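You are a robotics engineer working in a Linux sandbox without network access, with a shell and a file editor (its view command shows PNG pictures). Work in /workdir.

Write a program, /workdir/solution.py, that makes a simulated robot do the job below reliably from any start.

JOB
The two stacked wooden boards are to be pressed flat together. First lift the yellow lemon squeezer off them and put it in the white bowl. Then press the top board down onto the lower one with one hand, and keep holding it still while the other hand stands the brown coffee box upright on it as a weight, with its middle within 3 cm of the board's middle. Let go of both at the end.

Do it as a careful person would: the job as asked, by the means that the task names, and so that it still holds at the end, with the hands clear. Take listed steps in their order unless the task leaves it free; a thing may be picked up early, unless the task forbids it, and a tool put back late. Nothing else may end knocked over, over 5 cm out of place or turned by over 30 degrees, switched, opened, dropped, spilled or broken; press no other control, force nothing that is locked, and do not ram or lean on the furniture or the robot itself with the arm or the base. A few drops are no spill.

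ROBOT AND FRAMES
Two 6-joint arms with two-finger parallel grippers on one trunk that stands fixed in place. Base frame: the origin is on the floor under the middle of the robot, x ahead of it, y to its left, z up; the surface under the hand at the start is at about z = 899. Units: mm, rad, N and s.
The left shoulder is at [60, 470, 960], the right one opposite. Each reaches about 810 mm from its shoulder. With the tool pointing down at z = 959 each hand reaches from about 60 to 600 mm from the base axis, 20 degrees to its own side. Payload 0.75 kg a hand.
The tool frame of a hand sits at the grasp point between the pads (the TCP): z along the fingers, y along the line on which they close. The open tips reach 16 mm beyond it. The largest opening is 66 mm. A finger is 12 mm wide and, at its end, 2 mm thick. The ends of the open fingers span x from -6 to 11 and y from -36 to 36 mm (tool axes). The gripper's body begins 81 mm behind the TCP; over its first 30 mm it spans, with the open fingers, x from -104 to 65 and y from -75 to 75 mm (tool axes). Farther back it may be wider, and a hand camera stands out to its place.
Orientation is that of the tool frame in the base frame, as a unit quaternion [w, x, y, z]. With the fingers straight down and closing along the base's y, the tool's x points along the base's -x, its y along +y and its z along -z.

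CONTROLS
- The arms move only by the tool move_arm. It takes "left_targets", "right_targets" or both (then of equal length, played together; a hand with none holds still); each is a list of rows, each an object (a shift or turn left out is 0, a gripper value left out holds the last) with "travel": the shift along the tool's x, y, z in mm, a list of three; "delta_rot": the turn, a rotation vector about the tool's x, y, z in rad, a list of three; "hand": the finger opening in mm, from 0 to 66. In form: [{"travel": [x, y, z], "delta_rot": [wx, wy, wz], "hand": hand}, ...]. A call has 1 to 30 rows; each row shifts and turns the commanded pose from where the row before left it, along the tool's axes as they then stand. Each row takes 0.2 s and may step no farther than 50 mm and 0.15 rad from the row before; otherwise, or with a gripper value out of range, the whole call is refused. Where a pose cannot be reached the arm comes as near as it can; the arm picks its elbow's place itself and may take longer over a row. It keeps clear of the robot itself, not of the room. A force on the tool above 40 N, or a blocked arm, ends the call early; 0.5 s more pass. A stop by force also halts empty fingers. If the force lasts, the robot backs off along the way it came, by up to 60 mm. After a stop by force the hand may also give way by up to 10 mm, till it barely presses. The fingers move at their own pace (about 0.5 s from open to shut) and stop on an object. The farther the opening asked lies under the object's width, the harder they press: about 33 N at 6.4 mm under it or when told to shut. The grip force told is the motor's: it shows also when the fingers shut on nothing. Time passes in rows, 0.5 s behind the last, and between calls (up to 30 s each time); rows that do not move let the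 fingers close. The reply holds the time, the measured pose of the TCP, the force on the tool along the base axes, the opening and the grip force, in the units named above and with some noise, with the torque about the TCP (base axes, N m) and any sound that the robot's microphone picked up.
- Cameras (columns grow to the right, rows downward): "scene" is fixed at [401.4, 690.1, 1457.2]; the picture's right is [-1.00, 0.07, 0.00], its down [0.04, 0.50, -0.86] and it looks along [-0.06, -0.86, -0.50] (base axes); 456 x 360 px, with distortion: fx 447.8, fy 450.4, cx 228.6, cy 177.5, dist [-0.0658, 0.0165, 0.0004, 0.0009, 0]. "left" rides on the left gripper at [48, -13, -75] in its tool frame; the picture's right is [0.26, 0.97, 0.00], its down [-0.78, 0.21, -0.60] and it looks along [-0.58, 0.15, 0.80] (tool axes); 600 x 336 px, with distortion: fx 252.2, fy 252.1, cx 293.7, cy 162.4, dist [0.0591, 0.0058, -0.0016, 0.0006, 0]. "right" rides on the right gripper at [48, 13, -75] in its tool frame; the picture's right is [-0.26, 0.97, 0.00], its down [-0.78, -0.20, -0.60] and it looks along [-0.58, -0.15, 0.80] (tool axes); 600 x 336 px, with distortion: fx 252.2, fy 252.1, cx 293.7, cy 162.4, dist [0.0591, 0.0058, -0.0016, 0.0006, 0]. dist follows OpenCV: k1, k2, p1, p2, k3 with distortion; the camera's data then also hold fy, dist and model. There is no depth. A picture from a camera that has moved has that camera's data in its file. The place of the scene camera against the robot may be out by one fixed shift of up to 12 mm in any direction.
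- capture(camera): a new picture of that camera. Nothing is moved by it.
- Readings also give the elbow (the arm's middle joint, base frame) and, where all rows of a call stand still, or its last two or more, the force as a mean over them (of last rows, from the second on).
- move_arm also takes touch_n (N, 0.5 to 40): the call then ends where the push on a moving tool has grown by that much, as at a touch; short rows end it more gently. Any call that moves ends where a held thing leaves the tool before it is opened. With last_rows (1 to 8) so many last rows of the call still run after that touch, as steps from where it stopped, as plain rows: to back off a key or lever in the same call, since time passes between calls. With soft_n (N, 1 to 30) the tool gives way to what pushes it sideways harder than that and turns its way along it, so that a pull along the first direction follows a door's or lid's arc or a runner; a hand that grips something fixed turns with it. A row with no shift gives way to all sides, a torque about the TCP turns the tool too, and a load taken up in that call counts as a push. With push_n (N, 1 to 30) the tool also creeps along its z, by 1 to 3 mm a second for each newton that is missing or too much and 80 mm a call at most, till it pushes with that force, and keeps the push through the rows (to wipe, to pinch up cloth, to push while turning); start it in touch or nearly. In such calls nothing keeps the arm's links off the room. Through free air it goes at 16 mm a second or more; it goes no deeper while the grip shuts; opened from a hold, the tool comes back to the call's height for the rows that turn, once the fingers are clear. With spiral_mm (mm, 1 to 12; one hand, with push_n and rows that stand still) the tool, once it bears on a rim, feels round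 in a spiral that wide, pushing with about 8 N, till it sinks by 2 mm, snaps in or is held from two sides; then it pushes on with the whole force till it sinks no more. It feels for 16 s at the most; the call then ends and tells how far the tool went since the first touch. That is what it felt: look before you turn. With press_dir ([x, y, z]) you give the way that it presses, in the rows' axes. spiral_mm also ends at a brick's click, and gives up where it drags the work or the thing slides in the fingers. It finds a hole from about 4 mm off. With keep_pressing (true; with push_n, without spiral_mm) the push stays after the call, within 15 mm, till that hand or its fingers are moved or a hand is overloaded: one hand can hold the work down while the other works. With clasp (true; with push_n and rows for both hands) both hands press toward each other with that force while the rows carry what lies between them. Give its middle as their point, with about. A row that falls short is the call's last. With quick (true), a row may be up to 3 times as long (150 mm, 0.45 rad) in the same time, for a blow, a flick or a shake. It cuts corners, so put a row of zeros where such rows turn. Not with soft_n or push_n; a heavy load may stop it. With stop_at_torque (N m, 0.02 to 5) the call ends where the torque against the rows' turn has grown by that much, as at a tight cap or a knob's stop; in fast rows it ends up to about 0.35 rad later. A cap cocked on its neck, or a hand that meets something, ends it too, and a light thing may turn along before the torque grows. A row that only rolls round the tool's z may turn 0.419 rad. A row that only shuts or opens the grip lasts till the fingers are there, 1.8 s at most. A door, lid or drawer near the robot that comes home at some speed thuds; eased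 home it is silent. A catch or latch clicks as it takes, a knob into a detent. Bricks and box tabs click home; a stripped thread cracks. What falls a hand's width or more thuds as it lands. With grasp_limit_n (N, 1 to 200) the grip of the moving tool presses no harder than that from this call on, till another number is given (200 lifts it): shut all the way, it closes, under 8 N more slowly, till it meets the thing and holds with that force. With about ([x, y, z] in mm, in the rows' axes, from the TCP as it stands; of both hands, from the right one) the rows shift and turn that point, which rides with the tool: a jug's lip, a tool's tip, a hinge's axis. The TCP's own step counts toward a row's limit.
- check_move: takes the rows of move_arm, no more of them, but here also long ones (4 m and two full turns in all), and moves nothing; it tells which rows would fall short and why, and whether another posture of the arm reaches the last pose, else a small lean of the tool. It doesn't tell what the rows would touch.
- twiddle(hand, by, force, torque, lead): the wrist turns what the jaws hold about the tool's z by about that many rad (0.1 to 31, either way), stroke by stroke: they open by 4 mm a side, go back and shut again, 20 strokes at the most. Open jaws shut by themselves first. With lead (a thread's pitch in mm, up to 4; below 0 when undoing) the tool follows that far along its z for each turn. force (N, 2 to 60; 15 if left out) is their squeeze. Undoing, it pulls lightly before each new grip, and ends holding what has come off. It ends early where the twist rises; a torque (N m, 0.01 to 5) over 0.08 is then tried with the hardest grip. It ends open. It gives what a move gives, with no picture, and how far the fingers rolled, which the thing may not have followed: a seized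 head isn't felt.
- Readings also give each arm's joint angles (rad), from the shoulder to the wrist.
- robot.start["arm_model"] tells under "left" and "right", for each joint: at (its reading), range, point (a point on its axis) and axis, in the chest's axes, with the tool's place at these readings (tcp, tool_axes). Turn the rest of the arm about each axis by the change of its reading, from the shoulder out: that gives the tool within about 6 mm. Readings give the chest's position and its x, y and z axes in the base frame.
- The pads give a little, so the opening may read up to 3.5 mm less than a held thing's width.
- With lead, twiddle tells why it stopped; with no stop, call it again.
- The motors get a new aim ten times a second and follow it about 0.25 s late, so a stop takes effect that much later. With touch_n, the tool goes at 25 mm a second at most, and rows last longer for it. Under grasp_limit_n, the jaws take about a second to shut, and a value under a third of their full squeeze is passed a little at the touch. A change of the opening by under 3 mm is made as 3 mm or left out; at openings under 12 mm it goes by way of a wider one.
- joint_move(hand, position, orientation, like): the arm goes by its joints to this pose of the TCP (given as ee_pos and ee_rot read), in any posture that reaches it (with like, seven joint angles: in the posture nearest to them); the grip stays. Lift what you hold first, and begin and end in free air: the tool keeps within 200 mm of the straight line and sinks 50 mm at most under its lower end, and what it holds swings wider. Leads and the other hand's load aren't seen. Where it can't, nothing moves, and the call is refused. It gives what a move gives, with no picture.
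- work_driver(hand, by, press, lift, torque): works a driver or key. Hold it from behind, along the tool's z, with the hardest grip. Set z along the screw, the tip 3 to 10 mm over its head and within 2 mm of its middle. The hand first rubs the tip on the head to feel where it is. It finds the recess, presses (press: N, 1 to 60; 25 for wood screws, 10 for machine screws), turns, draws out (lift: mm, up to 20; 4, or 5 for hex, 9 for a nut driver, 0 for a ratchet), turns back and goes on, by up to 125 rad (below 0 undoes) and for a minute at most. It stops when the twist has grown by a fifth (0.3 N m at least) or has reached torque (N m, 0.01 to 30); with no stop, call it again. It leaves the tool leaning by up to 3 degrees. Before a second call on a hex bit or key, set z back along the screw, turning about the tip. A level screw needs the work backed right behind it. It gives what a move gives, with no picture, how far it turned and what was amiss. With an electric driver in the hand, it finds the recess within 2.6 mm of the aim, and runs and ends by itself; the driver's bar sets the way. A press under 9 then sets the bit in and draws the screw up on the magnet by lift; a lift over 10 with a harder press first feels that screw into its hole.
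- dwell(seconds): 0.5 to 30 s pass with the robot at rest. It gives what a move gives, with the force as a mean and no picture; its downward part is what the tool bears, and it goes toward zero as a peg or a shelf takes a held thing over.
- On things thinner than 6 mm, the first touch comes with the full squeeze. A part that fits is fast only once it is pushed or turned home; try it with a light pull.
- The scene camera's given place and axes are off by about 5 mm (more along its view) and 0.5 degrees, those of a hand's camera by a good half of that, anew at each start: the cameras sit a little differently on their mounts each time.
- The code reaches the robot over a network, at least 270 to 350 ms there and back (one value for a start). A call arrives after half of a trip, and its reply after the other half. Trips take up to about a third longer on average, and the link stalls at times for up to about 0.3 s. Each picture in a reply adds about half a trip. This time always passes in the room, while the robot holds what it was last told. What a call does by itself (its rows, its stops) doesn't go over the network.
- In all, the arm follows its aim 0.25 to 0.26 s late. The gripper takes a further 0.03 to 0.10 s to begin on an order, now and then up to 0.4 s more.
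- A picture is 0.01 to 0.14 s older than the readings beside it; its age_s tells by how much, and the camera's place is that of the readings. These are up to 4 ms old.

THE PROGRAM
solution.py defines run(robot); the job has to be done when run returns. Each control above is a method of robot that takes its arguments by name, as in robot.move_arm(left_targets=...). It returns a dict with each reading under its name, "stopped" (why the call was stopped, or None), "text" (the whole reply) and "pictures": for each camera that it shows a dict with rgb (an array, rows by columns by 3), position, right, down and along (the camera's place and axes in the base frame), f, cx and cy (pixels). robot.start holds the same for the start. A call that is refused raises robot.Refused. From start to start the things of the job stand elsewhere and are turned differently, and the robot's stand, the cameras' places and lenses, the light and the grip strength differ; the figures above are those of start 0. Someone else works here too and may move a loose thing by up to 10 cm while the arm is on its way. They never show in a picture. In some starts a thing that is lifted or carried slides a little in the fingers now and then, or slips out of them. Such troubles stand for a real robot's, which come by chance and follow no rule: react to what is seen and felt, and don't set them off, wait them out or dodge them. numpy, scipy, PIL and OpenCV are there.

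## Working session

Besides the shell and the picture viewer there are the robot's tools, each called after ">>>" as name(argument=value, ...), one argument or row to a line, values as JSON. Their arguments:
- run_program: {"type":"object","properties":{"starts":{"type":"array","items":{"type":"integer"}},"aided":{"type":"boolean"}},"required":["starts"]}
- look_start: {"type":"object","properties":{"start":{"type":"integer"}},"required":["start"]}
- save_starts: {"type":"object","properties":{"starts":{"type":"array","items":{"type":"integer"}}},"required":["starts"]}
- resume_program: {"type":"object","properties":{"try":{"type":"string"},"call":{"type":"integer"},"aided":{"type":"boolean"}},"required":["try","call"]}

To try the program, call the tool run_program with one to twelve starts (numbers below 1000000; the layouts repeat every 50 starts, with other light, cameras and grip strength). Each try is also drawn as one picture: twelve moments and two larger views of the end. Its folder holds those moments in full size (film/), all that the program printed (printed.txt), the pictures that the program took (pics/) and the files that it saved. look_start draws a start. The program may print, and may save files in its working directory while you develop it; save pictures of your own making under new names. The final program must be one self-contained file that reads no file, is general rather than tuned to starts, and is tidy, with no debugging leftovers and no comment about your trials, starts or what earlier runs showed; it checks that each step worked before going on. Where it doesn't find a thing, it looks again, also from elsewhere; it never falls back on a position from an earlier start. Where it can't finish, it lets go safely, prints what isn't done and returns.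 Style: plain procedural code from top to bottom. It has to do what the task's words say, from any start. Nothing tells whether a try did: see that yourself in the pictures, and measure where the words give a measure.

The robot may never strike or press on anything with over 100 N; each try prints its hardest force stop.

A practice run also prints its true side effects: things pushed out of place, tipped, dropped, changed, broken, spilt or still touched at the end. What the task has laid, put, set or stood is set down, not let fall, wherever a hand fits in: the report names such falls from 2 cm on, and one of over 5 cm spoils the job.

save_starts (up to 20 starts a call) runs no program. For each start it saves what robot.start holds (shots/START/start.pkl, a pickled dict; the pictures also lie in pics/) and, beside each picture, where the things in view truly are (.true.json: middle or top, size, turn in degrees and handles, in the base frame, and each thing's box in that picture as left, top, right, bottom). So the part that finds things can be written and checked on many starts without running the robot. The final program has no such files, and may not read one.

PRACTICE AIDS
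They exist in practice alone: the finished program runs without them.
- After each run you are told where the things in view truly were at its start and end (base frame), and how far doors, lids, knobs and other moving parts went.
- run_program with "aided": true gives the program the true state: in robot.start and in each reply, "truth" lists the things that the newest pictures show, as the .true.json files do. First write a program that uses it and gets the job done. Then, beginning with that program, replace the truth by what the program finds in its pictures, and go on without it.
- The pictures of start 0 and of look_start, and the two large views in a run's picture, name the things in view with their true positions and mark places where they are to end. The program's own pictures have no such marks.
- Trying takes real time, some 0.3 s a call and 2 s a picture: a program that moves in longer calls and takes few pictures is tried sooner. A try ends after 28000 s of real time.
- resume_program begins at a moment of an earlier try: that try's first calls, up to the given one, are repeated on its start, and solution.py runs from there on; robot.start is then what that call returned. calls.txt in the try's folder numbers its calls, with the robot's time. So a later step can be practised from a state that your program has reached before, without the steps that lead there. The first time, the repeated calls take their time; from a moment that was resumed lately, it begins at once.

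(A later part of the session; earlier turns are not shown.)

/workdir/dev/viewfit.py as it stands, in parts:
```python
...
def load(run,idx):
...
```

>>> run_program(
  starts=[20,21,22,23,24,25,26,27,28,29,30,31],
)

```text
start 20: the program ran to its end; ended at 148 s after 82 calls; force stops 0; side effects: none; picture: runs/021_start20/film.png
truly, at the start (base frame, mm): lemon squeezer middle [440.0, 0.0, 942.0], turned 90.0 degrees; cereal bowl middle [471.0, -183.0, 930.0], turned 73.0 degrees; wooden board middle [440.0, 0.0, 918.0], turned 180.0 degrees; ground coffee box middle [322.0, 177.0, 970.0], turned 90.0 degrees; wooden board middle [440.0, 0.0, 906.0], turned 180.0 degrees; bread roll middle [468.0, 330.0, 923.0]; kitchen timer dial middle [388.0, -330.0, 932.0], turned to 0.0 degrees (shut 0.0, open 327.0); kitchen timer middle [388.0, -330.0, 912.0], turned -90.0 degrees; egg middle [361.0, 510.0, 924.0], turned -121.0 degrees; red mug middle [650.0, -229.0, 946.0], turned -85.0 degrees; small egg tray middle [358.0, 530.0, 911.0], turned -90.0 degrees; dinner plate middle [688.0, 150.0, 912.0], turned -93.0 degrees; cloth drawer middle [512.0, 155.0, 737.0], slid to -0.0 (shut 0.0, open 408.0); egg middle [362.0, 557.0, 924.0], turned -154.0 degrees
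truly, at the end (base frame, mm): lemon squeezer middle [470.0, -183.0, 925.0], turned 75.0 degrees; cereal bowl middle [471.0, -183.0, 930.0], turned 73.0 degrees; wooden board middle [441.0, 1.0, 918.0], turned -180.0 degrees; ground coffee box middle [437.0, -6.0, 994.0], turned 95.0 degrees; wooden board middle [441.0, 0.0, 906.0], turned -180.0 degrees; kitchen timer dial middle [388.0, -330.0, 932.0], turned to 0.0 degrees (shut 0.0, open 327.0); kitchen timer middle [388.0, -330.0, 912.0], turned -90.0 degrees; bread roll middle [468.0, 330.0, 923.0]; red mug middle [650.0, -229.0, 946.0], turned -85.0 degrees; dinner plate middle [688.0, 150.0, 912.0], turned -93.0 degrees
truly, parts that move: kitchen timer dial turns from 0 (shut) to 327 (open) degrees: 0 at the start, 0 to 0 on the way, 0 at the end; cloth drawer slides from 0 (shut) to 408 (open) mm: -0 at the start, -0 to -0 on the way, -0 at the end; mini oven temperature dial turns from 0 (shut) to 270 (open) degrees: -0 at the start, -0 to -0 on the way, -0 at the end; sandwich press plate turns from 0 (shut) to 100 (open) degrees: -0 at the start, -0 to -0 on the way, -0 at the end; mini oven timer dial turns from 0 (shut) to 270 (open) degrees: -0 at the start, -0 to -0 on the way, -0 at the end

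start 21: the program ran to its end; ended at 193 s after 112 calls; force stops 0; side effects: none; picture: runs/021_start21/film.png
truly, at the start (base frame, mm): lemon squeezer middle [490.0, 50.0, 942.0], turned 90.0 degrees; cereal bowl middle [493.0, -128.0, 930.0], turned 170.0 degrees; wooden board middle [490.0, 50.0, 918.0], turned 180.0 degrees; ground coffee box middle [361.0, 285.0, 970.0], turned 90.0 degrees; wooden board middle [490.0, 50.0, 906.0], turned 180.0 degrees; kitchen timer dial middle [438.0, -280.0, 932.0], turned to 0.0 degrees (shut 0.0, open 327.0); kitchen timer middle [438.0, -280.0, 912.0], turned -90.0 degrees; bread roll middle [518.0, 380.0, 923.0]; egg middle [411.0, 560.0, 924.0], turned -121.0 degrees
truly, at the end (base frame, mm): lemon squeezer middle [493.0, -129.0, 925.0], turned 86.0 degrees; cereal bowl middle [493.0, -128.0, 930.0], turned 170.0 degrees; wooden board middle [491.0, 51.0, 918.0], turned -180.0 degrees; ground coffee box middle [488.0, 45.0, 994.0], turned 89.0 degrees; wooden board middle [491.0, 51.0, 906.0], turned -180.0 degrees; kitchen timer dial middle [438.0, -280.0, 932.0], turned to 0.0 degrees (shut 0.0, open 327.0); bread roll middle [518.0, 380.0, 923.0]; kitchen timer middle [438.0, -280.0, 912.0], turned -90.0 degrees; dinner plate middle [738.0, 200.0, 912.0], turned -93.0 degrees; red mug middle [700.0, -179.0, 946.0], turned -85.0 degrees; egg middle [411.0, 560.0, 924.0], turned -121.0 degrees
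truly, parts that move: kitchen timer dial turns from 0 (shut) to 327 (open) degrees: 0 at the start, 0 to 0 on the way, 0 at the end; mini oven temperature dial turns from 0 (shut) to 270 (open) degrees: 0 at the start, 0 to 0 on the way, 0 at the end; dishwasher start button slides from 0 (shut) to 2 (open) mm: -0 at the start, -0 to -0 on the way, -0 at the end; sandwich press plate turns from 0 (shut) to 100 (open) degrees: -0 at the start, -0 to -0 on the way, -0 at the end; cloth drawer slides from 0 (shut) to 408 (open) mm: -0 at the start, -0 to -0 on the way, -0 at the end; mini oven timer dial turns from 0 (shut) to 270 (open) degrees: -0 at the start, -0 to -0 on the way, -0 at the end

start 22: the program ran to its end; ended at 133 s after 74 calls; force stops 0; side effects: none; picture: runs/021_start22/film.png
truly, at the start (base frame, mm): lemon squeezer middle [490.0, 0.0, 942.0], turned 90.0 degrees; cereal bowl middle [536.0, -183.0, 930.0], turned -168.0 degrees; wooden board middle [490.0, 0.0, 918.0], turned -180.0 degrees; ground coffee box middle [370.0, 145.0, 970.0], turned 90.0 degrees; wooden board middle [490.0, 0.0, 906.0], turned -180.0 degrees; kitchen timer dial middle [438.0, -330.0, 932.0], turned to 0.0 degrees (shut 0.0, open 327.0); kitchen timer middle [438.0, -330.0, 912.0], turned -90.0 degrees; bread roll middle [518.0, 330.0, 923.0]
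truly, at the end (base frame, mm): lemon squeezer middle [534.0, -182.0, 925.0], turned 81.0 degrees; cereal bowl middle [535.0, -182.0, 930.0], turned -168.0 degrees; wooden board middle [492.0, 2.0, 918.0], turned -180.0 degrees; ground coffee box middle [496.0, 3.0, 994.0], turned 107.0 degrees; wooden board middle [492.0, 1.0, 906.0], turned -180.0 degrees; bread roll middle [518.0, 330.0, 923.0]; kitchen timer dial middle [438.0, -330.0, 932.0], turned to 0.0 degrees (shut 0.0, open 327.0); kitchen timer middle [438.0, -330.0, 912.0], turned -90.0 degrees; dinner plate middle [738.0, 150.0, 912.0], turned -93.0 degrees; egg middle [411.0, 510.0, 924.0], turned -121.0 degrees; red mug middle [700.0, -228.0, 946.0], turned -85.0 degrees; cloth drawer middle [562.0, 155.0, 737.0], slid to -0.0 (shut 0.0, open 408.0); small egg tray middle [408.0, 530.0, 911.0], turned -90.0 degrees
truly, parts that move: kitchen timer dial turns from 0 (shut) to 327 (open) degrees: 0 at the start, 0 to 0 on the way, 0 at the end; mini oven temperature dial turns from 0 (shut) to 270 (open) degrees: 0 at the start, 0 to 0 on the way, 0 at the end; dishwasher start button slides from 0 (shut) to 2 (open) mm: -0 at the start, -0 to -0 on the way, -0 at the end; mini oven timer dial turns from 0 (shut) to 270 (open) degrees: -0 at the start, -0 to -0 on the way, -0 at the end; sandwich press plate turns from 0 (shut) to 100 (open) degrees: -0 at the start, -0 to -0 on the way, -0 at the end; cloth drawer slides from 0 (shut) to 408 (open) mm: -0 at the start, -0 to -0 on the way, -0 at the end

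start 23: the program ran to its end; ended at 114 s after 65 calls; force stops 0; side effects: none; picture: runs/021_start23/film.png
truly, at the start (base frame, mm): lemon squeezer middle [440.0, 0.0, 942.0], turned 90.0 degrees; cereal bowl middle [411.0, -182.0, 930.0], turned 102.0 degrees; wooden board middle [440.0, 0.0, 918.0], turned -180.0 degrees; ground coffee box middle [449.0, 159.0, 970.0], turned 90.0 degrees; wooden board middle [440.0, 0.0, 906.0], turned -180.0 degrees; kitchen timer dial middle [388.0, -330.0, 932.0], turned to 0.0 degrees (shut 0.0, open 327.0); kitchen timer middle [388.0, -330.0, 912.0], turned -90.0 degrees; bread roll middle [468.0, 330.0, 923.0]
truly, at the end (base frame, mm): lemon squeezer middle [411.0, -183.0, 925.0], turned 76.0 degrees; cereal bowl middle [411.0, -182.0, 930.0], turned 102.0 degrees; wooden board middle [442.0, 2.0, 918.0], turned -180.0 degrees; ground coffee box middle [440.0, -1.0, 994.0], turned 90.0 degrees; wooden board middle [442.0, 1.0, 906.0], turned -180.0 degrees; bread roll middle [468.0, 330.0, 923.0]; kitchen timer dial middle [388.0, -330.0, 932.0], turned to 0.0 degrees (shut 0.0, open 327.0); kitchen timer middle [388.0, -330.0, 912.0], turned -90.0 degrees; dinner plate middle [688.0, 150.0, 912.0], turned -93.0 degrees; red mug middle [650.0, -228.0, 946.0], turned -85.0 degrees; egg middle [361.0, 510.0, 924.0], turned -121.0 degrees; cloth drawer middle [512.0, 155.0, 737.0], slid to -0.0 (shut 0.0, open 408.0)
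truly, parts that move: kitchen timer dial turns from 0 (shut) to 327 (open) degrees: 0 at the start, 0 to 0 on the way, 0 at the end; mini oven temperature dial turns from 0 (shut) to 270 (open) degrees: 0 at the start, 0 to 0 on the way, 0 at the end; mini oven timer dial turns from 0 (shut) to 270 (open) degrees: -0 at the start, -0 to -0 on the way, -0 at the end; dishwasher start button slides from 0 (shut) to 2 (open) mm: -0 at the start, -0 to -0 on the way, -0 at the end; sandwich press plate turns from 0 (shut) to 100 (open) degrees: -0 at the start, -0 to -0 on the way, -0 at the end; cloth drawer slides from 0 (shut) to 408 (open) mm: -0 at the start, -0 to -0 on the way, -0 at the end

start 24: the program ran to its end; ended at 122 s after 67 calls; force stops 0; side effects: none; picture: runs/021_start24/film.png
truly, at the start (base frame, mm): lemon squeezer middle [440.0, 0.0, 942.0], turned 90.0 degrees; cereal bowl middle [377.0, -167.0, 930.0], turned 92.0 degrees; wooden board middle [440.0, 0.0, 918.0], turned 180.0 degrees; ground coffee box middle [393.0, 142.0, 970.0], turned 90.0 degrees; kitchen timer dial middle [388.0, -330.0, 932.0], turned to 0.0 degrees (shut 0.0, open 327.0); kitchen timer middle [388.0, -330.0, 912.0], turned -90.0 degrees; wooden board middle [440.0, 0.0, 906.0], turned 180.0 degrees; bread roll middle [468.0, 330.0, 923.0]; red mug middle [650.0, -229.0, 946.0], turned -85.0 degrees
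truly, at the end (base frame, mm): lemon squeezer middle [376.0, -168.0, 925.0], turned 84.0 degrees; cereal bowl middle [377.0, -167.0, 930.0], turned 92.0 degrees; wooden board middle [442.0, 2.0, 918.0], turned 180.0 degrees; ground coffee box middle [448.0, 0.0, 994.0], turned 86.0 degrees; wooden board middle [441.0, 1.0, 906.0], turned 180.0 degrees; bread roll middle [468.0, 330.0, 923.0]; kitchen timer dial middle [388.0, -330.0, 932.0], turned to 0.0 degrees (shut 0.0, open 327.0); kitchen timer middle [388.0, -330.0, 912.0], turned -90.0 degrees; dinner plate middle [688.0, 150.0, 912.0], turned -93.0 degrees; red mug middle [650.0, -229.0, 946.0], turned -85.0 degrees
truly, parts that move: kitchen timer dial turns from 0 (shut) to 327 (open) degrees: 0 at the start, 0 to 0 on the way, 0 at the end; dishwasher start button slides from 0 (shut) to 2 (open) mm: -0 at the start, -0 to -0 on the way, -0 at the end; cloth drawer slides from 0 (shut) to 408 (open) mm: -0 at the start, -0 to -0 on the way, -0 at the end; sandwich press plate turns from 0 (shut) to 100 (open) degrees: -0 at the start, -0 to -0 on the way, -0 at the end

start 25: the program ran to its end; ended at 107 s after 61 calls; force stops 0; side effects: none; picture: runs/021_start25/film.png
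truly, at the start (base frame, mm): lemon squeezer middle [440.0, 0.0, 942.0], turned 90.0 degrees; cereal bowl middle [464.0, -180.0, 930.0], turned 180.0 degrees; wooden board middle [440.0, 0.0, 918.0], turned 180.0 degrees; ground coffee box middle [484.0, 145.0, 970.0], turned 90.0 degrees; kitchen timer dial middle [388.0, -330.0, 932.0], turned to 0.0 degrees (shut 0.0, open 327.0); wooden board middle [440.0, 0.0, 906.0], turned 180.0 degrees; kitchen timer middle [388.0, -330.0, 912.0], turned -90.0 degrees; bread roll middle [468.0, 330.0, 923.0]; egg middle [361.0, 510.0, 924.0], turned -121.0 degrees; red mug middle [650.0, -229.0, 946.0], turned -85.0 degrees
truly, at the end (base frame, mm): lemon squeezer middle [463.0, -182.0, 925.0], turned 79.0 degrees; cereal bowl middle [464.0, -182.0, 930.0], turned 179.0 degrees; wooden board middle [442.0, 1.0, 918.0], turned -180.0 degrees; ground coffee box middle [445.0, 3.0, 994.0], turned 91.0 degrees; wooden board middle [441.0, 0.0, 906.0], turned -180.0 degrees; bread roll middle [468.0, 330.0, 923.0]; kitchen timer dial middle [388.0, -330.0, 932.0], turned to 0.0 degrees (shut 0.0, open 327.0); kitchen timer middle [388.0, -330.0, 912.0], turned -90.0 degrees; dinner plate middle [688.0, 150.0, 912.0], turned -93.0 degrees; red mug middle [650.0, -229.0, 946.0], turned -85.0 degrees; cloth drawer middle [512.0, 155.0, 737.0], slid to -0.0 (shut 0.0, open 408.0)
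truly, parts that move: kitchen timer dial turns from 0 (shut) to 327 (open) degrees: 0 at the start, 0 to 0 on the way, 0 at the end; dishwasher start button slides from 0 (shut) to 2 (open) mm: -0 at the start, -0 to -0 on the way, -0 at the end; sandwich press plate turns from 0 (shut) to 100 (open) degrees: -0 at the start, -0 to -0 on the way, -0 at the end; cloth drawer slides from 0 (shut) to 408 (open) mm: -0 at the start, -0 to -0 on the way, -0 at the end

start 26: the program ran to its end; ended at 124 s after 63 calls; force stops 0; side effects: none; picture: runs/021_start26/film.png
truly, at the start (base frame, mm): lemon squeezer middle [440.0, 50.0, 942.0], turned 90.0 degrees; cereal bowl middle [501.0, -133.0, 930.0], turned -11.0 degrees; wooden board middle [440.0, 50.0, 918.0], turned 180.0 degrees; ground coffee box middle [329.0, 319.0, 970.0], turned 90.0 degrees; wooden board middle [440.0, 50.0, 906.0], turned 180.0 degrees; kitchen timer dial middle [388.0, -280.0, 932.0], turned to 0.0 degrees (shut 0.0, open 327.0); kitchen timer middle [388.0, -280.0, 912.0], turned -90.0 degrees; bread roll middle [468.0, 380.0, 923.0]; red mug middle [650.0, -179.0, 946.0], turned -85.0 degrees
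truly, at the end (base frame, mm): lemon squeezer middle [502.0, -136.0, 925.0], turned 73.0 degrees; cereal bowl middle [501.0, -135.0, 930.0], turned -11.0 degrees; wooden board middle [442.0, 51.0, 918.0], turned 180.0 degrees; ground coffee box middle [450.0, 52.0, 994.0], turned 90.0 degrees; wooden board middle [441.0, 51.0, 906.0], turned 180.0 degrees; kitchen timer dial middle [388.0, -280.0, 932.0], turned to 0.0 degrees (shut 0.0, open 327.0); kitchen timer middle [388.0, -280.0, 912.0], turned -90.0 degrees; bread roll middle [468.0, 380.0, 923.0]; red mug middle [650.0, -179.0, 946.0], turned -85.0 degrees; dinner plate middle [688.0, 200.0, 912.0], turned -93.0 degrees
truly, parts that move: kitchen timer dial turns from 0 (shut) to 327 (open) degrees: 0 at the start, 0 to 0 on the way, 0 at the end; dishwasher start button slides from 0 (shut) to 2 (open) mm: -0 at the start, -0 to -0 on the way, -0 at the end; sandwich press plate turns from 0 (shut) to 100 (open) degrees: -0 at the start, -0 to -0 on the way, -0 at the end; cloth drawer slides from 0 (shut) to 408 (open) mm: -0 at the start, -0 to -0 on the way, -0 at the end; mini oven timer dial turns from 0 (shut) to 270 (open) degrees: -0 at the start, -0 to -0 on the way, -0 at the end; dishwasher program dial turns from 0 (shut) to 240 (open) degrees: 0 at the start, 0 to 0 on the way, 0 at the end

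start 27: the program ran to its end; ended at 126 s after 69 calls; force stops 0; side effects: none; picture: runs/021_start27/film.png
truly, at the start (base frame, mm): lemon squeezer middle [440.0, 50.0, 942.0], turned 90.0 degrees; cereal bowl middle [511.0, -132.0, 930.0], turned -96.0 degrees; wooden board middle [440.0, 50.0, 918.0], turned 180.0 degrees; ground coffee box middle [516.0, 192.0, 970.0], turned 90.0 degrees; wooden board middle [440.0, 50.0, 906.0], turned 180.0 degrees; kitchen timer dial middle [388.0, -280.0, 932.0], turned to 0.0 degrees (shut 0.0, open 327.0); kitchen timer middle [388.0, -280.0, 912.0], turned -90.0 degrees; bread roll middle [468.0, 380.0, 923.0]; red mug middle [650.0, -179.0, 946.0], turned -85.0 degrees; egg middle [361.0, 560.0, 924.0], turned -121.0 degrees; cloth drawer middle [512.0, 205.0, 737.0], slid to -0.0 (shut 0.0, open 408.0); dinner plate middle [688.0, 200.0, 912.0], turned -93.0 degrees
truly, at the end (base frame, mm): lemon squeezer middle [510.0, -132.0, 925.0], turned 78.0 degrees; cereal bowl middle [511.0, -132.0, 930.0], turned -97.0 degrees; wooden board middle [442.0, 51.0, 918.0], turned -180.0 degrees; ground coffee box middle [437.0, 46.0, 994.0], turned 91.0 degrees; wooden board middle [441.0, 51.0, 906.0], turned -180.0 degrees; kitchen timer dial middle [388.0, -280.0, 932.0], turned to 0.0 degrees (shut 0.0, open 327.0); kitchen timer middle [388.0, -280.0, 912.0], turned -90.0 degrees; bread roll middle [468.0, 380.0, 923.0]; red mug middle [650.0, -179.0, 946.0], turned -85.0 degrees; dinner plate middle [688.0, 200.0, 912.0], turned -93.0 degrees
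truly, parts that move: kitchen timer dial turns from 0 (shut) to 327 (open) degrees: 0 at the start, 0 to 0 on the way, 0 at the end; cloth drawer slides from 0 (shut) to 408 (open) mm: -0 at the start, -0 to -0 on the way, -0 at the end; mini oven temperature dial turns from 0 (shut) to 270 (open) degrees: 0 at the start, 0 to 0 on the way, 0 at the end; mini oven timer dial turns from 0 (shut) to 270 (open) degrees: -0 at the start, -0 to -0 on the way, -0 at the end; sandwich press plate turns from 0 (shut) to 100 (open) degrees: -0 at the start, -0 to -0 on the way, -0 at the end

start 28: the program ran to its end; ended at 126 s after 67 calls; force stops 0; side effects: none; picture: runs/021_start28/film.png
truly, at the start (base frame, mm): lemon squeezer middle [490.0, -50.0, 942.0], turned 90.0 degrees; cereal bowl middle [510.0, -250.0, 930.0], turned 90.0 degrees; wooden board middle [490.0, -50.0, 918.0], turned 180.0 degrees; ground coffee box middle [378.0, 173.0, 970.0], turned 90.0 degrees; kitchen timer dial middle [438.0, -380.0, 932.0], turned to 0.0 degrees (shut 0.0, open 327.0); wooden board middle [490.0, -50.0, 906.0], turned 180.0 degrees; kitchen timer middle [438.0, -380.0, 912.0], turned -90.0 degrees; bread roll middle [518.0, 280.0, 923.0]; red mug middle [700.0, -279.0, 946.0], turned -85.0 degrees
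truly, at the end (base frame, mm): lemon squeezer middle [511.0, -250.0, 925.0], turned 70.0 degrees; cereal bowl middle [512.0, -249.0, 930.0], turned 90.0 degrees; wooden board middle [493.0, -48.0, 918.0], turned -180.0 degrees; ground coffee box middle [494.0, -42.0, 994.0], turned 123.0 degrees; wooden board middle [492.0, -49.0, 906.0], turned -180.0 degrees; bread roll middle [518.0, 280.0, 923.0]; kitchen timer dial middle [438.0, -380.0, 932.0], turned to 0.0 degrees (shut 0.0, open 327.0); kitchen timer middle [438.0, -380.0, 912.0], turned -90.0 degrees; egg middle [411.0, 460.0, 924.0], turned -121.0 degrees; dinner plate middle [738.0, 100.0, 912.0], turned -93.0 degrees; red mug middle [700.0, -279.0, 946.0], turned -85.0 degrees; small egg tray middle [408.0, 480.0, 911.0], turned -90.0 degrees; cloth drawer middle [562.0, 105.0, 737.0], slid to -0.0 (shut 0.0, open 408.0); egg middle [412.0, 507.0, 924.0], turned -154.0 degrees
truly, parts that move: kitchen timer dial turns from 0 (shut) to 327 (open) degrees: 0 at the start, 0 to 0 on the way, 0 at the end; mini oven temperature dial turns from 0 (shut) to 270 (open) degrees: 0 at the start, 0 to 0 on the way, 0 at the end; mini oven timer dial turns from 0 (shut) to 270 (open) degrees: -0 at the start, -0 to -0 on the way, -0 at the end; dishwasher start button slides from 0 (shut) to 2 (open) mm: -0 at the start, -0 to -0 on the way, -0 at the end; sandwich press plate turns from 0 (shut) to 100 (open) degrees: -0 at the start, -0 to -0 on the way, -0 at the end; cloth drawer slides from 0 (shut) to 408 (open) mm: -0 at the start, -0 to -0 on the way, -0 at the end

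start 29: the program ran to its end; ended at 125 s after 68 calls; force stops 0; side effects: none; picture: runs/021_start29/film.png
truly, at the start (base frame, mm): lemon squeezer middle [440.0, 0.0, 942.0], turned 90.0 degrees; cereal bowl middle [371.0, -185.0, 930.0], turned 167.0 degrees; wooden board middle [440.0, 0.0, 918.0], turned 180.0 degrees; ground coffee box middle [397.0, 143.0, 970.0], turned 90.0 degrees; wooden board middle [440.0, 0.0, 906.0], turned 180.0 degrees; kitchen timer dial middle [388.0, -330.0, 932.0], turned to 0.0 degrees (shut 0.0, open 327.0); kitchen timer middle [388.0, -330.0, 912.0], turned -90.0 degrees; bread roll middle [468.0, 330.0, 923.0]; red mug middle [650.0, -229.0, 946.0], turned -85.0 degrees
truly, at the end (base frame, mm): lemon squeezer middle [370.0, -185.0, 925.0], turned 83.0 degrees; cereal bowl middle [370.0, -184.0, 930.0], turned 167.0 degrees; wooden board middle [441.0, 2.0, 918.0], turned 180.0 degrees; ground coffee box middle [434.0, -3.0, 994.0], turned 91.0 degrees; wooden board middle [441.0, 1.0, 906.0], turned 180.0 degrees; bread roll middle [468.0, 330.0, 923.0]; kitchen timer dial middle [388.0, -330.0, 932.0], turned to 0.0 degrees (shut 0.0, open 327.0); kitchen timer middle [388.0, -330.0, 912.0], turned -90.0 degrees; dinner plate middle [688.0, 150.0, 912.0], turned -93.0 degrees; red mug middle [650.0, -229.0, 946.0], turned -85.0 degrees
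truly, parts that move: kitchen timer dial turns from 0 (shut) to 327 (open) degrees: 0 at the start, 0 to 0 on the way, 0 at the end; dishwasher start button slides from 0 (shut) to 2 (open) mm: -0 at the start, -0 to -0 on the way, -0 at the end; cloth drawer slides from 0 (shut) to 408 (open) mm: -0 at the start, -0 to -0 on the way, -0 at the end; sandwich press plate turns from 0 (shut) to 100 (open) degrees: -0 at the start, -0 to -0 on the way, -0 at the end; mini oven timer dial turns from 0 (shut) to 270 (open) degrees: -0 at the start, -0 to -0 on the way, -0 at the end

start 30: the program ran to its end; ended at 120 s after 65 calls; force stops 0; side effects: none; picture: runs/021_start30/film.png
truly, at the start (base frame, mm): lemon squeezer middle [490.0, 0.0, 942.0], turned 90.0 degrees; cereal bowl middle [400.0, -191.0, 930.0], turned 1.0 degrees; wooden board middle [490.0, 0.0, 918.0], turned 180.0 degrees; ground coffee box middle [376.0, 218.0, 970.0], turned 90.0 degrees; wooden board middle [490.0, 0.0, 906.0], turned 180.0 degrees; kitchen timer dial middle [438.0, -330.0, 932.0], turned to 0.0 degrees (shut 0.0, open 327.0); kitchen timer middle [438.0, -330.0, 912.0], turned -90.0 degrees; bread roll middle [518.0, 330.0, 923.0]
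truly, at the end (base frame, mm): lemon squeezer middle [400.0, -192.0, 925.0], turned 84.0 degrees; cereal bowl middle [400.0, -191.0, 930.0], turned 1.0 degrees; wooden board middle [491.0, 1.0, 918.0], turned -180.0 degrees; ground coffee box middle [493.0, -2.0, 994.0], turned 103.0 degrees; wooden board middle [491.0, 1.0, 906.0], turned -180.0 degrees; bread roll middle [518.0, 330.0, 923.0]; kitchen timer dial middle [438.0, -330.0, 932.0], turned to 0.0 degrees (shut 0.0, open 327.0); kitchen timer middle [438.0, -330.0, 912.0], turned -90.0 degrees; dinner plate middle [738.0, 150.0, 912.0], turned -93.0 degrees; egg middle [411.0, 510.0, 924.0], turned -121.0 degrees; red mug middle [700.0, -229.0, 946.0], turned -85.0 degrees; cloth drawer middle [562.0, 155.0, 737.0], slid to -0.0 (shut 0.0, open 408.0); small egg tray middle [408.0, 530.0, 911.0], turned -90.0 degrees
truly, parts that move: kitchen timer dial turns from 0 (shut) to 327 (open) degrees: 0 at the start, 0 to 0 on the way, 0 at the end; mini oven temperature dial turns from 0 (shut) to 270 (open) degrees: 0 at the start, 0 to 0 on the way, 0 at the end; dishwasher start button slides from 0 (shut) to 2 (open) mm: -0 at the start, -0 to -0 on the way, -0 at the end; mini oven timer dial turns from 0 (shut) to 270 (open) degrees: -0 at the start, -0 to -0 on the way, -0 at the end; cloth drawer slides from 0 (shut) to 408 (open) mm: -0 at the start, -0 to -0 on the way, -0 at the end

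start 31: the program ran to its end; ended at 118 s after 63 calls; force stops 0; side effects: none; picture: runs/021_start31/film.png
truly, at the start (base frame, mm): lemon squeezer middle [440.0, -50.0, 942.0], turned 90.0 degrees; cereal bowl middle [480.0, -243.0, 930.0], turned -169.0 degrees; wooden board middle [440.0, -50.0, 918.0], turned 180.0 degrees; ground coffee box middle [481.0, 167.0, 970.0], turned 90.0 degrees; wooden board middle [440.0, -50.0, 906.0], turned 180.0 degrees; kitchen timer dial middle [388.0, -380.0, 932.0], turned to 0.0 degrees (shut 0.0, open 327.0); kitchen timer middle [388.0, -380.0, 912.0], turned -90.0 degrees; bread roll middle [468.0, 280.0, 923.0]; red mug middle [650.0, -279.0, 946.0], turned -85.0 degrees; egg middle [361.0, 460.0, 924.0], turned -121.0 degrees; small egg tray middle [358.0, 480.0, 911.0], turned -90.0 degrees
truly, at the end (base frame, mm): lemon squeezer middle [481.0, -247.0, 927.0], turned 72.0 degrees; cereal bowl middle [480.0, -243.0, 930.0], turned -169.0 degrees; wooden board middle [442.0, -49.0, 918.0], turned -180.0 degrees; ground coffee box middle [442.0, -48.0, 994.0], turned 103.0 degrees; wooden board middle [441.0, -49.0, 906.0], turned -180.0 degrees; bread roll middle [468.0, 280.0, 923.0]; kitchen timer dial middle [388.0, -380.0, 932.0], turned to 0.0 degrees (shut 0.0, open 327.0); kitchen timer middle [388.0, -380.0, 912.0], turned -90.0 degrees; dinner plate middle [688.0, 100.0, 912.0], turned -93.0 degrees; red mug middle [650.0, -279.0, 946.0], turned -85.0 degrees; cloth drawer middle [512.0, 105.0, 737.0], slid to -0.0 (shut 0.0, open 408.0)
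truly, parts that move: kitchen timer dial turns from 0 (shut) to 327 (open) degrees: 0 at the start, 0 to 0 on the way, 0 at the end; dishwasher start button slides from 0 (shut) to 2 (open) mm: -0 at the start, -0 to -0 on the way, -0 at the end; sandwich press plate turns from 0 (shut) to 100 (open) degrees: -0 at the start, -0 to -0 on the way, -0 at the end; mini oven timer dial turns from 0 (shut) to 270 (open) degrees: -0 at the start, -0 to -0 on the way, -0 at the end; cloth drawer slides from 0 (shut) to 408 (open) mm: -0 at the start, -0 to -0 on the way, -0 at the end
```

```bash
cd /workdir && for d in runs/021_start*; do echo "== $d printed: [$(cat $d/printed.txt)]"; done; head -30 runs/021_start21/calls.txt | cut -c1-220; ls runs/021_start21 runs/021_start21/pics runs/021_start21/film
```

```text
== runs/021_start20 printed: []
== runs/021_start21 printed: []
== runs/021_start22 printed: []
== runs/021_start23 printed: []
== runs/021_start24 printed: []
== runs/021_start25 printed: []
== runs/021_start26 printed: []
== runs/021_start27 printed: []
== runs/021_start28 printed: []
== runs/021_start29 printed: []
== runs/021_start30 printed: []
== runs/021_start31 printed: []
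1 8.0 s move_arm
2 10.5 s move_arm
3 10.9 s capture
4 13.4 s move_arm
5 13.8 s capture
6 15.3 s move_arm
7 18.4 s move_arm
8 18.9 s capture
9 21.5 s move_arm
10 22.6 s move_arm
11 23.1 s capture
12 24.4 s move_arm
13 25.7 s move_arm
14 27.0 s move_arm
15 27.4 s capture
16 28.9 s move_arm
17 30.4 s move_arm
18 31.8 s move_arm
19 33.7 s move_arm
20 36.3 s move_arm
21 38.2 s move_arm
22 40.1 s move_arm
23 43.1 s move_arm
24 43.5 s capture
25 46.0 s move_arm
26 46.4 s capture
27 48.0 s move_arm
28 51.0 s move_arm
29 51.4 s capture
30 53.9 s move_arm
runs/021_start21:
calls.txt
film
film.png
pics
printed.txt
solution.py

runs/021_start21/film:
00_0s.png
01_19s.png
02_30s.png
03_51s.png
04_68s.png
05_78s.png
06_95s.png
07_107s.png
08_128s.png
09_150s.png
10_168s.png
11_193s.png

runs/021_start21/pics:
000_left.json
000_left.png
000_right.json
000_right.png
000_scene.json
000_scene.png
004_right.json
004_right.png
007_right.json
007_right.png
010_right.json
010_right.png
014_right.json
014_right.png
019_right.json
019_right.png
031_right.json
031_right.png
033_right.json
033_right.png
037_right.json
037_right.png
039_right.json
039_right.png
045_right.json
045_right.png
049_right.json
049_right.png
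064_right.json
064_right.png
066_right.json
066_right.png
071_right.json
071_right.png
074_right.json
074_right.png
082_right.json
082_right.png
095_right.json
095_right.png
097_right.json
097_right.png
100_right.json
100_right.png
107_left.json
107_left.png
109_left.json
109_left.png
111_left.json
111_left.png
115_left.json
115_left.png
121_left.json
121_left.png
123_left.json
123_left.png
126_left.json
126_left.png
128_left.json
128_left.png
136_left.json
136_left.png
```

View /workdir/runs/021_start21/film.png

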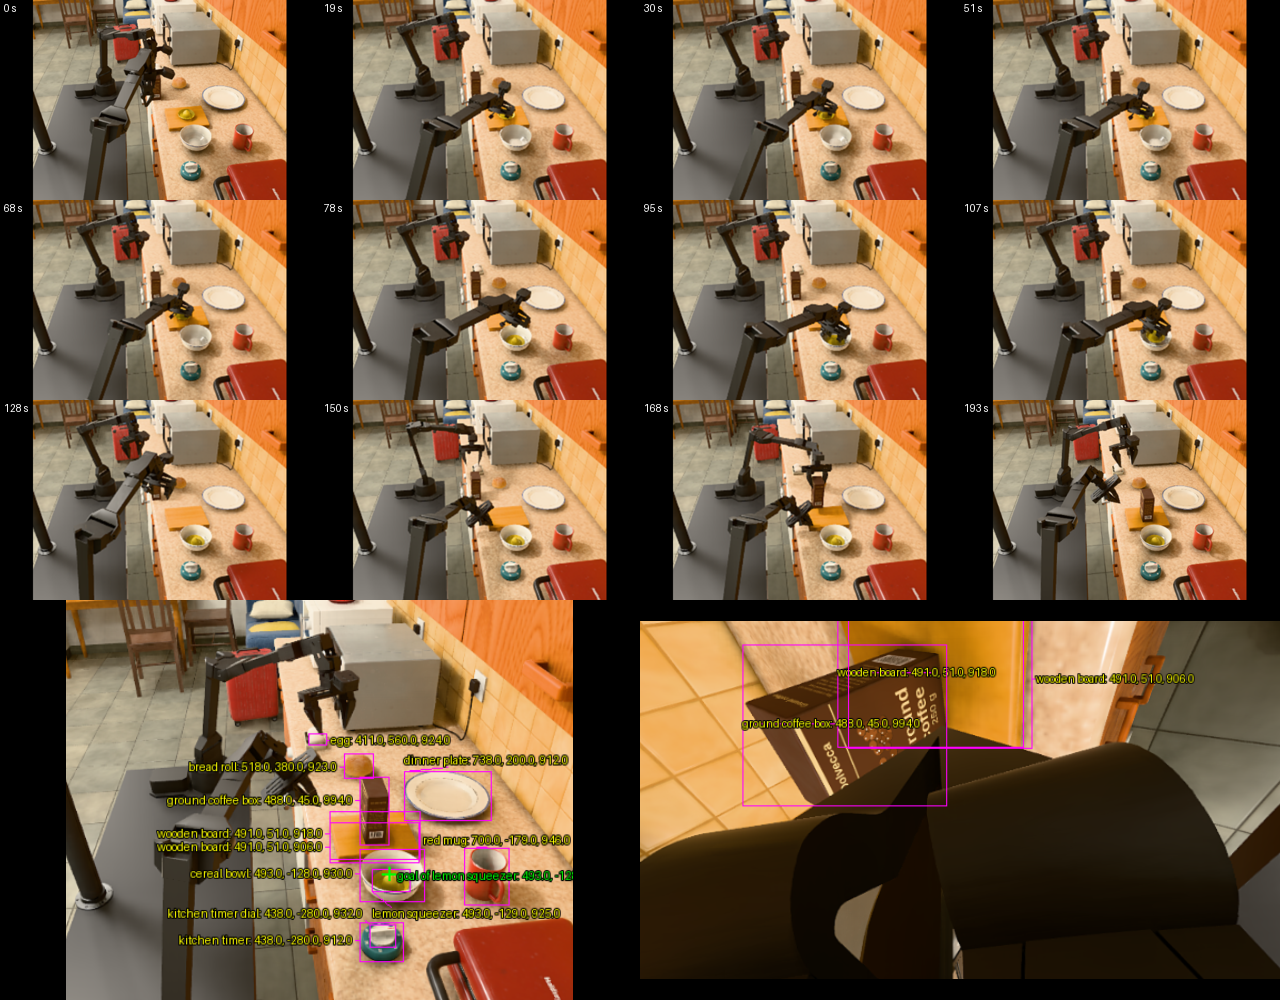

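View /workdir/runs/021_start31/film.png

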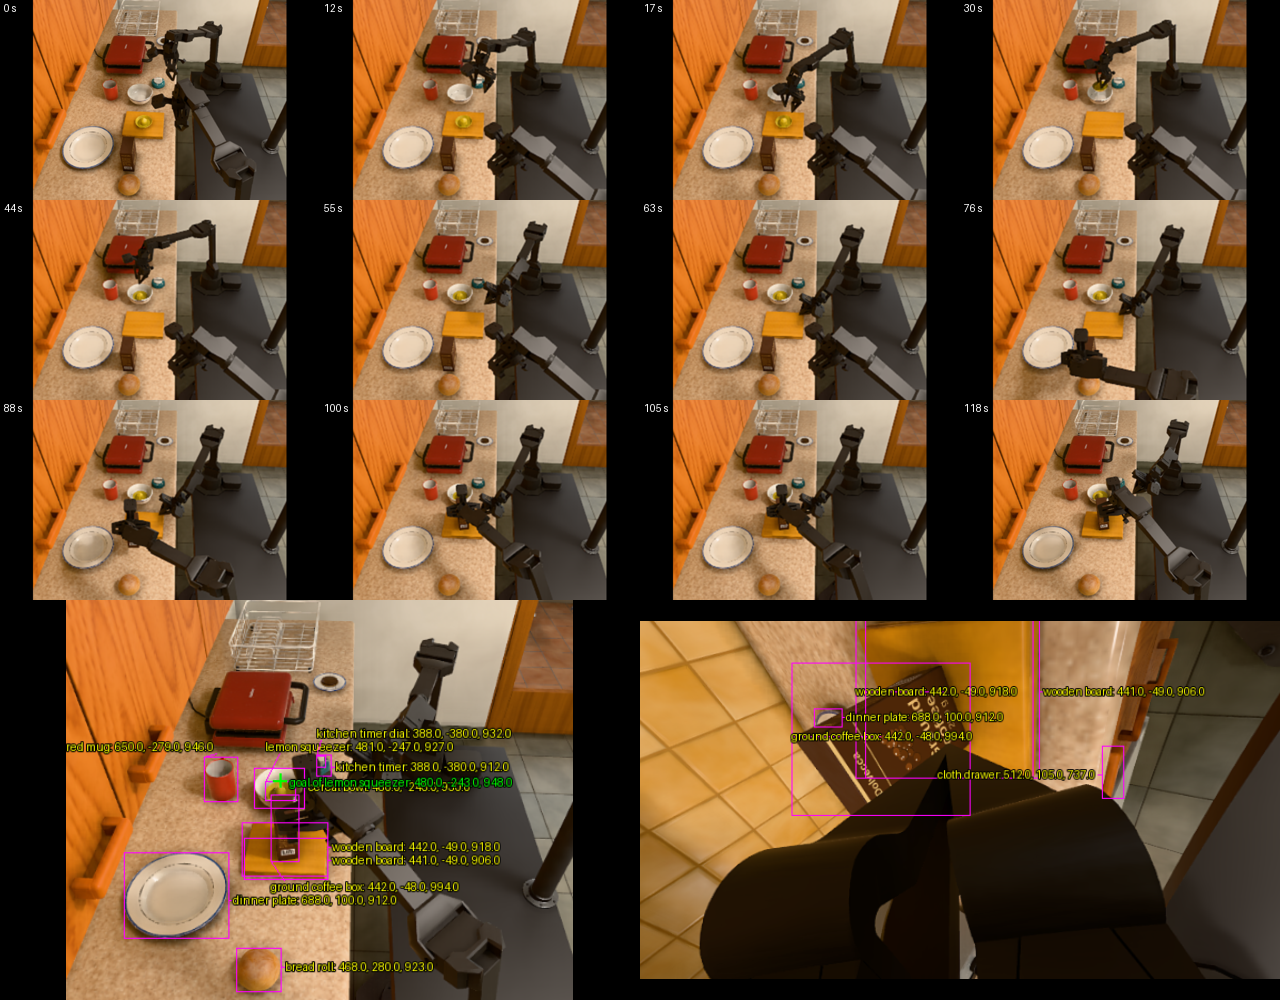

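```bash
cd /workdir && cat > dev/sheet.py <<'E'
import sys,glob,os
from PIL import Image,ImageDraw
out=sys.argv[1];rows=[]
ims=[]
for d in sys.argv[2:]:
    for f in sorted(glob.glob(d+'/pics/*.png')):
        if os.path.basename(f).startswith('000'): continue
        im=Image.open(f).convert('RGB')
        if 'scene' not in f: im=im.rotate(180)
        im=im.resize((300,168));ImageDraw.Draw(im).text((3,155),d.split('_')[-1]+' '+os.path.basename(f)[:-4],fill=(0,255,0));ims.append(im)
n=6;S=Image.new('RGB',(300*n,168*((len(ims)+n-1)//n)))
for i,im in enumerate(ims): S.paste(im,(300*(i%n),168*(i//n)))
S.save(out)
E
python3 dev/sheet.py /tmp/s21.png runs/021_start21; python3 dev/sheet.py /tmp/s20.png runs/021_start20 runs/021_start22
for d in runs/021_start*; do echo $d $(ls $d/pics/*.png | grep -v /000 | sed 's/.*_\(left\|right\|scene\).png/\1/' | cut -c1 | tr -d '\n'); done; grep -h -v -E "move_arm$|capture$" runs/021_start*/calls.txt | head
```

```text
runs/021_start20 rrrrrrrrlllllllllllll
runs/021_start21 rrrrrrrrrrrrrrrrrrrlllllllll
runs/021_start22 rrrrrrrrrrrlllllllll
runs/021_start23 rrrrrrrrlllllllll
runs/021_start24 rrrrrrrrlllllllll
runs/021_start25 rrrrrrrrlllllllll
runs/021_start26 rrrrrrrrlllllllll
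runs/021_start27 rrrrrrrrlllllllll
runs/021_start28 rrrrrrrrlllllllll
runs/021_start29 rrrrrrrrlslllllllll
runs/021_start30 rrrrrrrrlllllllll
runs/021_start31 rrrrrrrrlllllllll
```

View /tmp/s21.png

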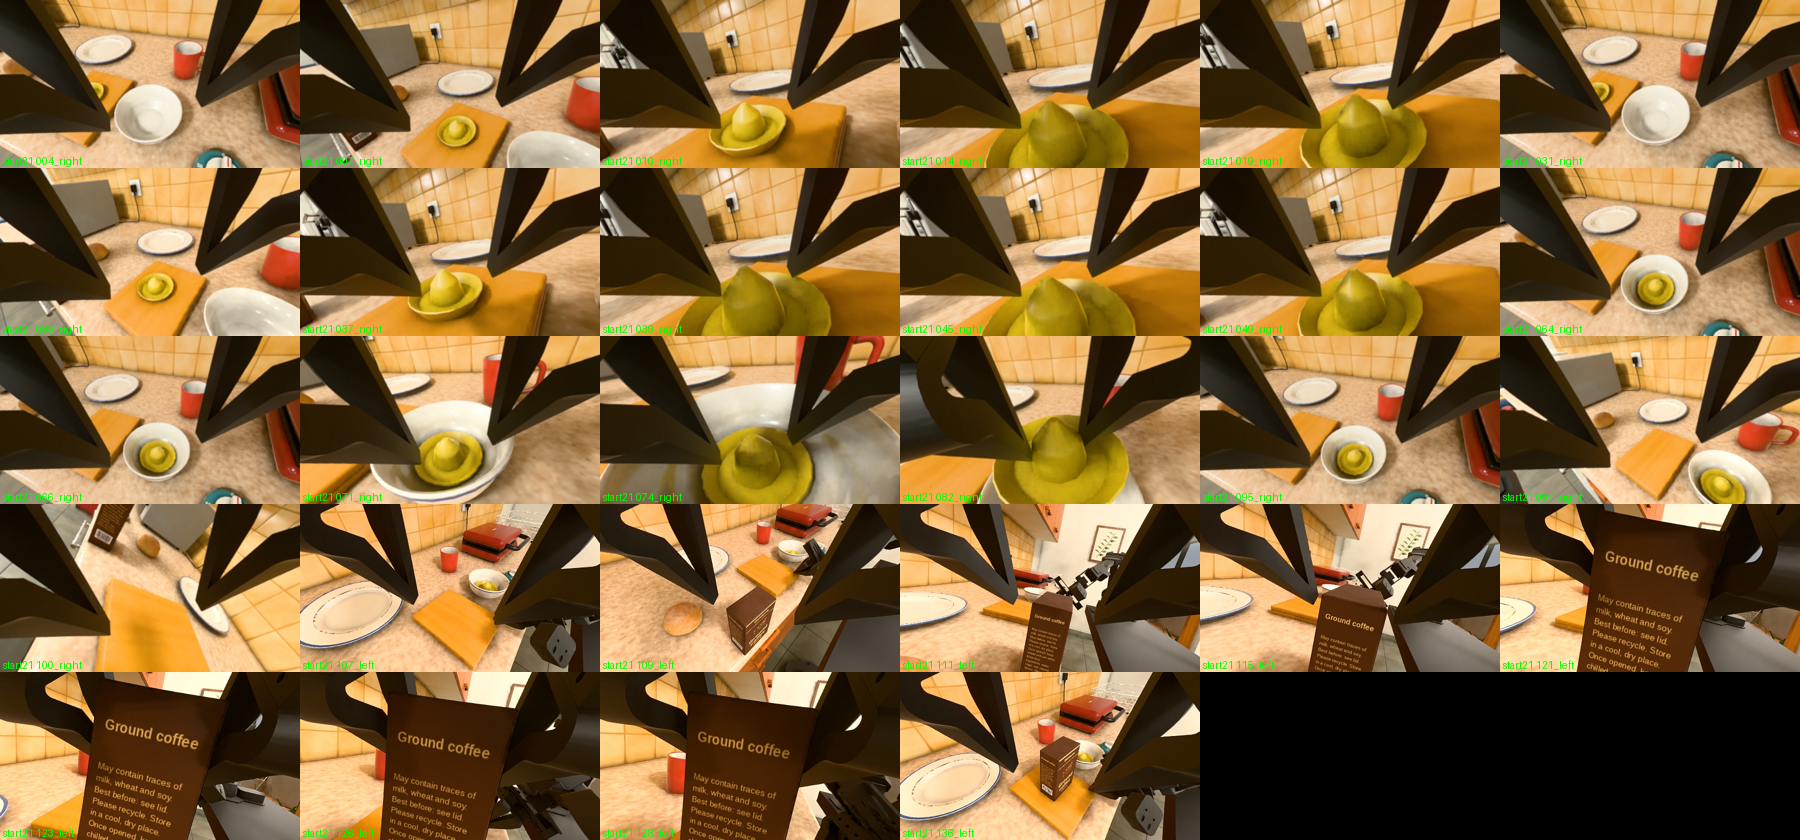

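View /tmp/s20.png

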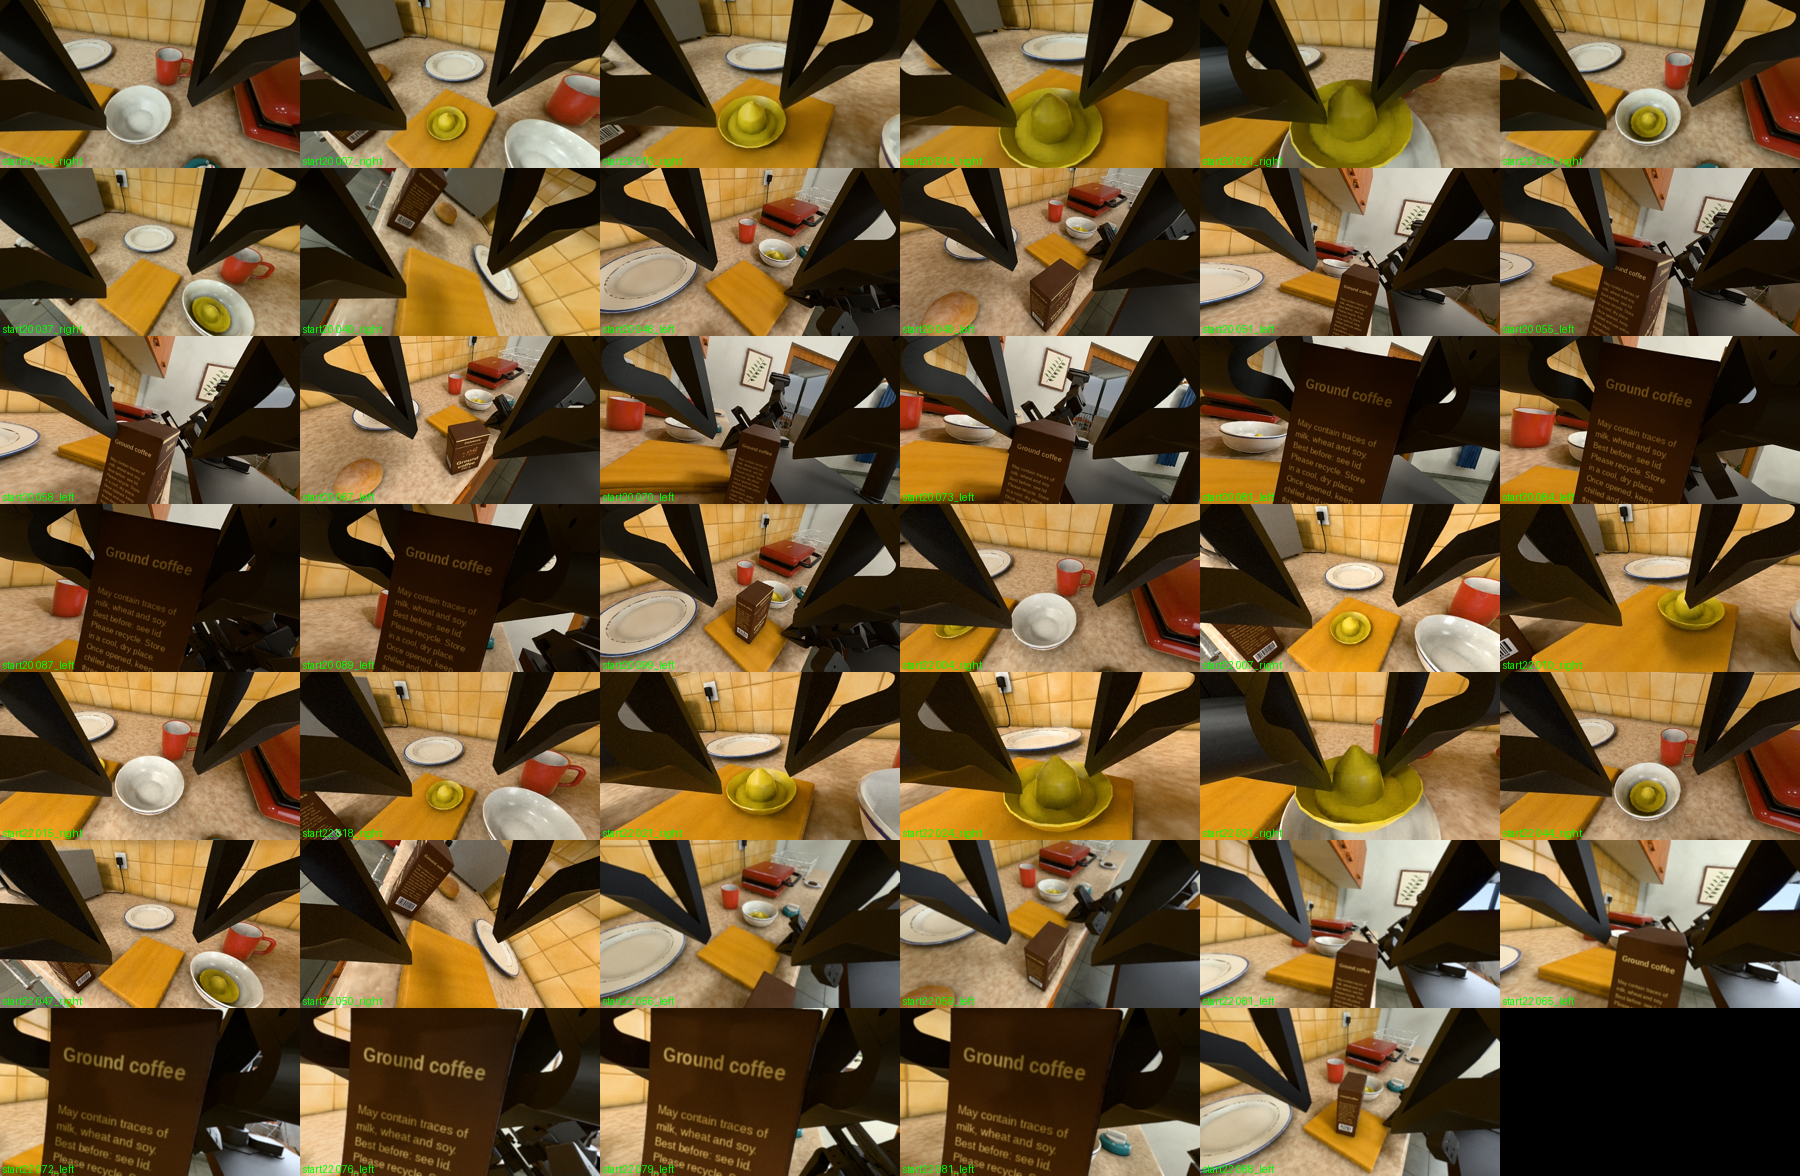

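```bash
cd /workdir && sed -n 34,62p runs/021_start20/calls.txt; python3 - <<'E'
from PIL import Image,ImageDraw
import json
d='runs/021_start20/pics/'
n=['049','051','055','058','067','070']
S=Image.new('RGB',(1800,672))
for i,k in enumerate(n):
    im=Image.open(d+k+'_left.png').convert('RGB').rotate(180);ImageDraw.Draw(im).text((3,320),k,fill=(0,255,0));S.paste(im,(600*(i%3),336*(i//3)))
    j=json.load(open(d+k+'_left.json'));print(k,j['position'],j['along'])
S.save('/tmp/a.png')
E
ls runs/021_start20/film
```

```text
34 67.9 s move_arm
35 70.9 s move_arm
36 71.2 s capture
37 73.6 s move_arm
38 73.9 s capture
39 77.3 s move_arm
40 77.6 s capture
41 79.8 s move_arm
42 80.8 s move_arm
43 81.2 s capture
44 82.8 s move_arm
45 83.9 s move_arm
46 84.2 s capture
47 87.2 s move_arm
48 88.2 s move_arm
49 90.7 s move_arm
50 92.1 s move_arm
51 95.0 s move_arm
52 97.3 s move_arm
53 97.6 s capture
54 101.6 s move_arm
55 102.0 s capture
56 103.9 s move_arm
57 105.0 s move_arm
58 105.3 s capture
59 108.0 s move_arm
60 109.3 s move_arm
61 111.0 s move_arm
62 113.0 s move_arm
049 [253.3, 305.9, 1217.0] [0.3879, -0.6026, -0.6974]
051 [319.0, 376.6, 1084.9] [0.057, -0.9863, -0.1547]
055 [306.9, 313.5, 1055.4] [0.0411, -0.9868, -0.1562]
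058 [316.9, 314.2, 1061.2] [0.0482, -0.9849, -0.166]
067 [229.7, 318.5, 1231.1] [0.4204, -0.6062, -0.6751]
070 [405.2, 291.2, 1074.2] [-0.4052, -0.8973, -0.1752]
00_0s.png
01_15s.png
02_29s.png
03_44s.png
04_54s.png
05_68s.png
06_80s.png
07_95s.png
08_108s.png
09_121s.png
10_137s.png
11_148s.png
```

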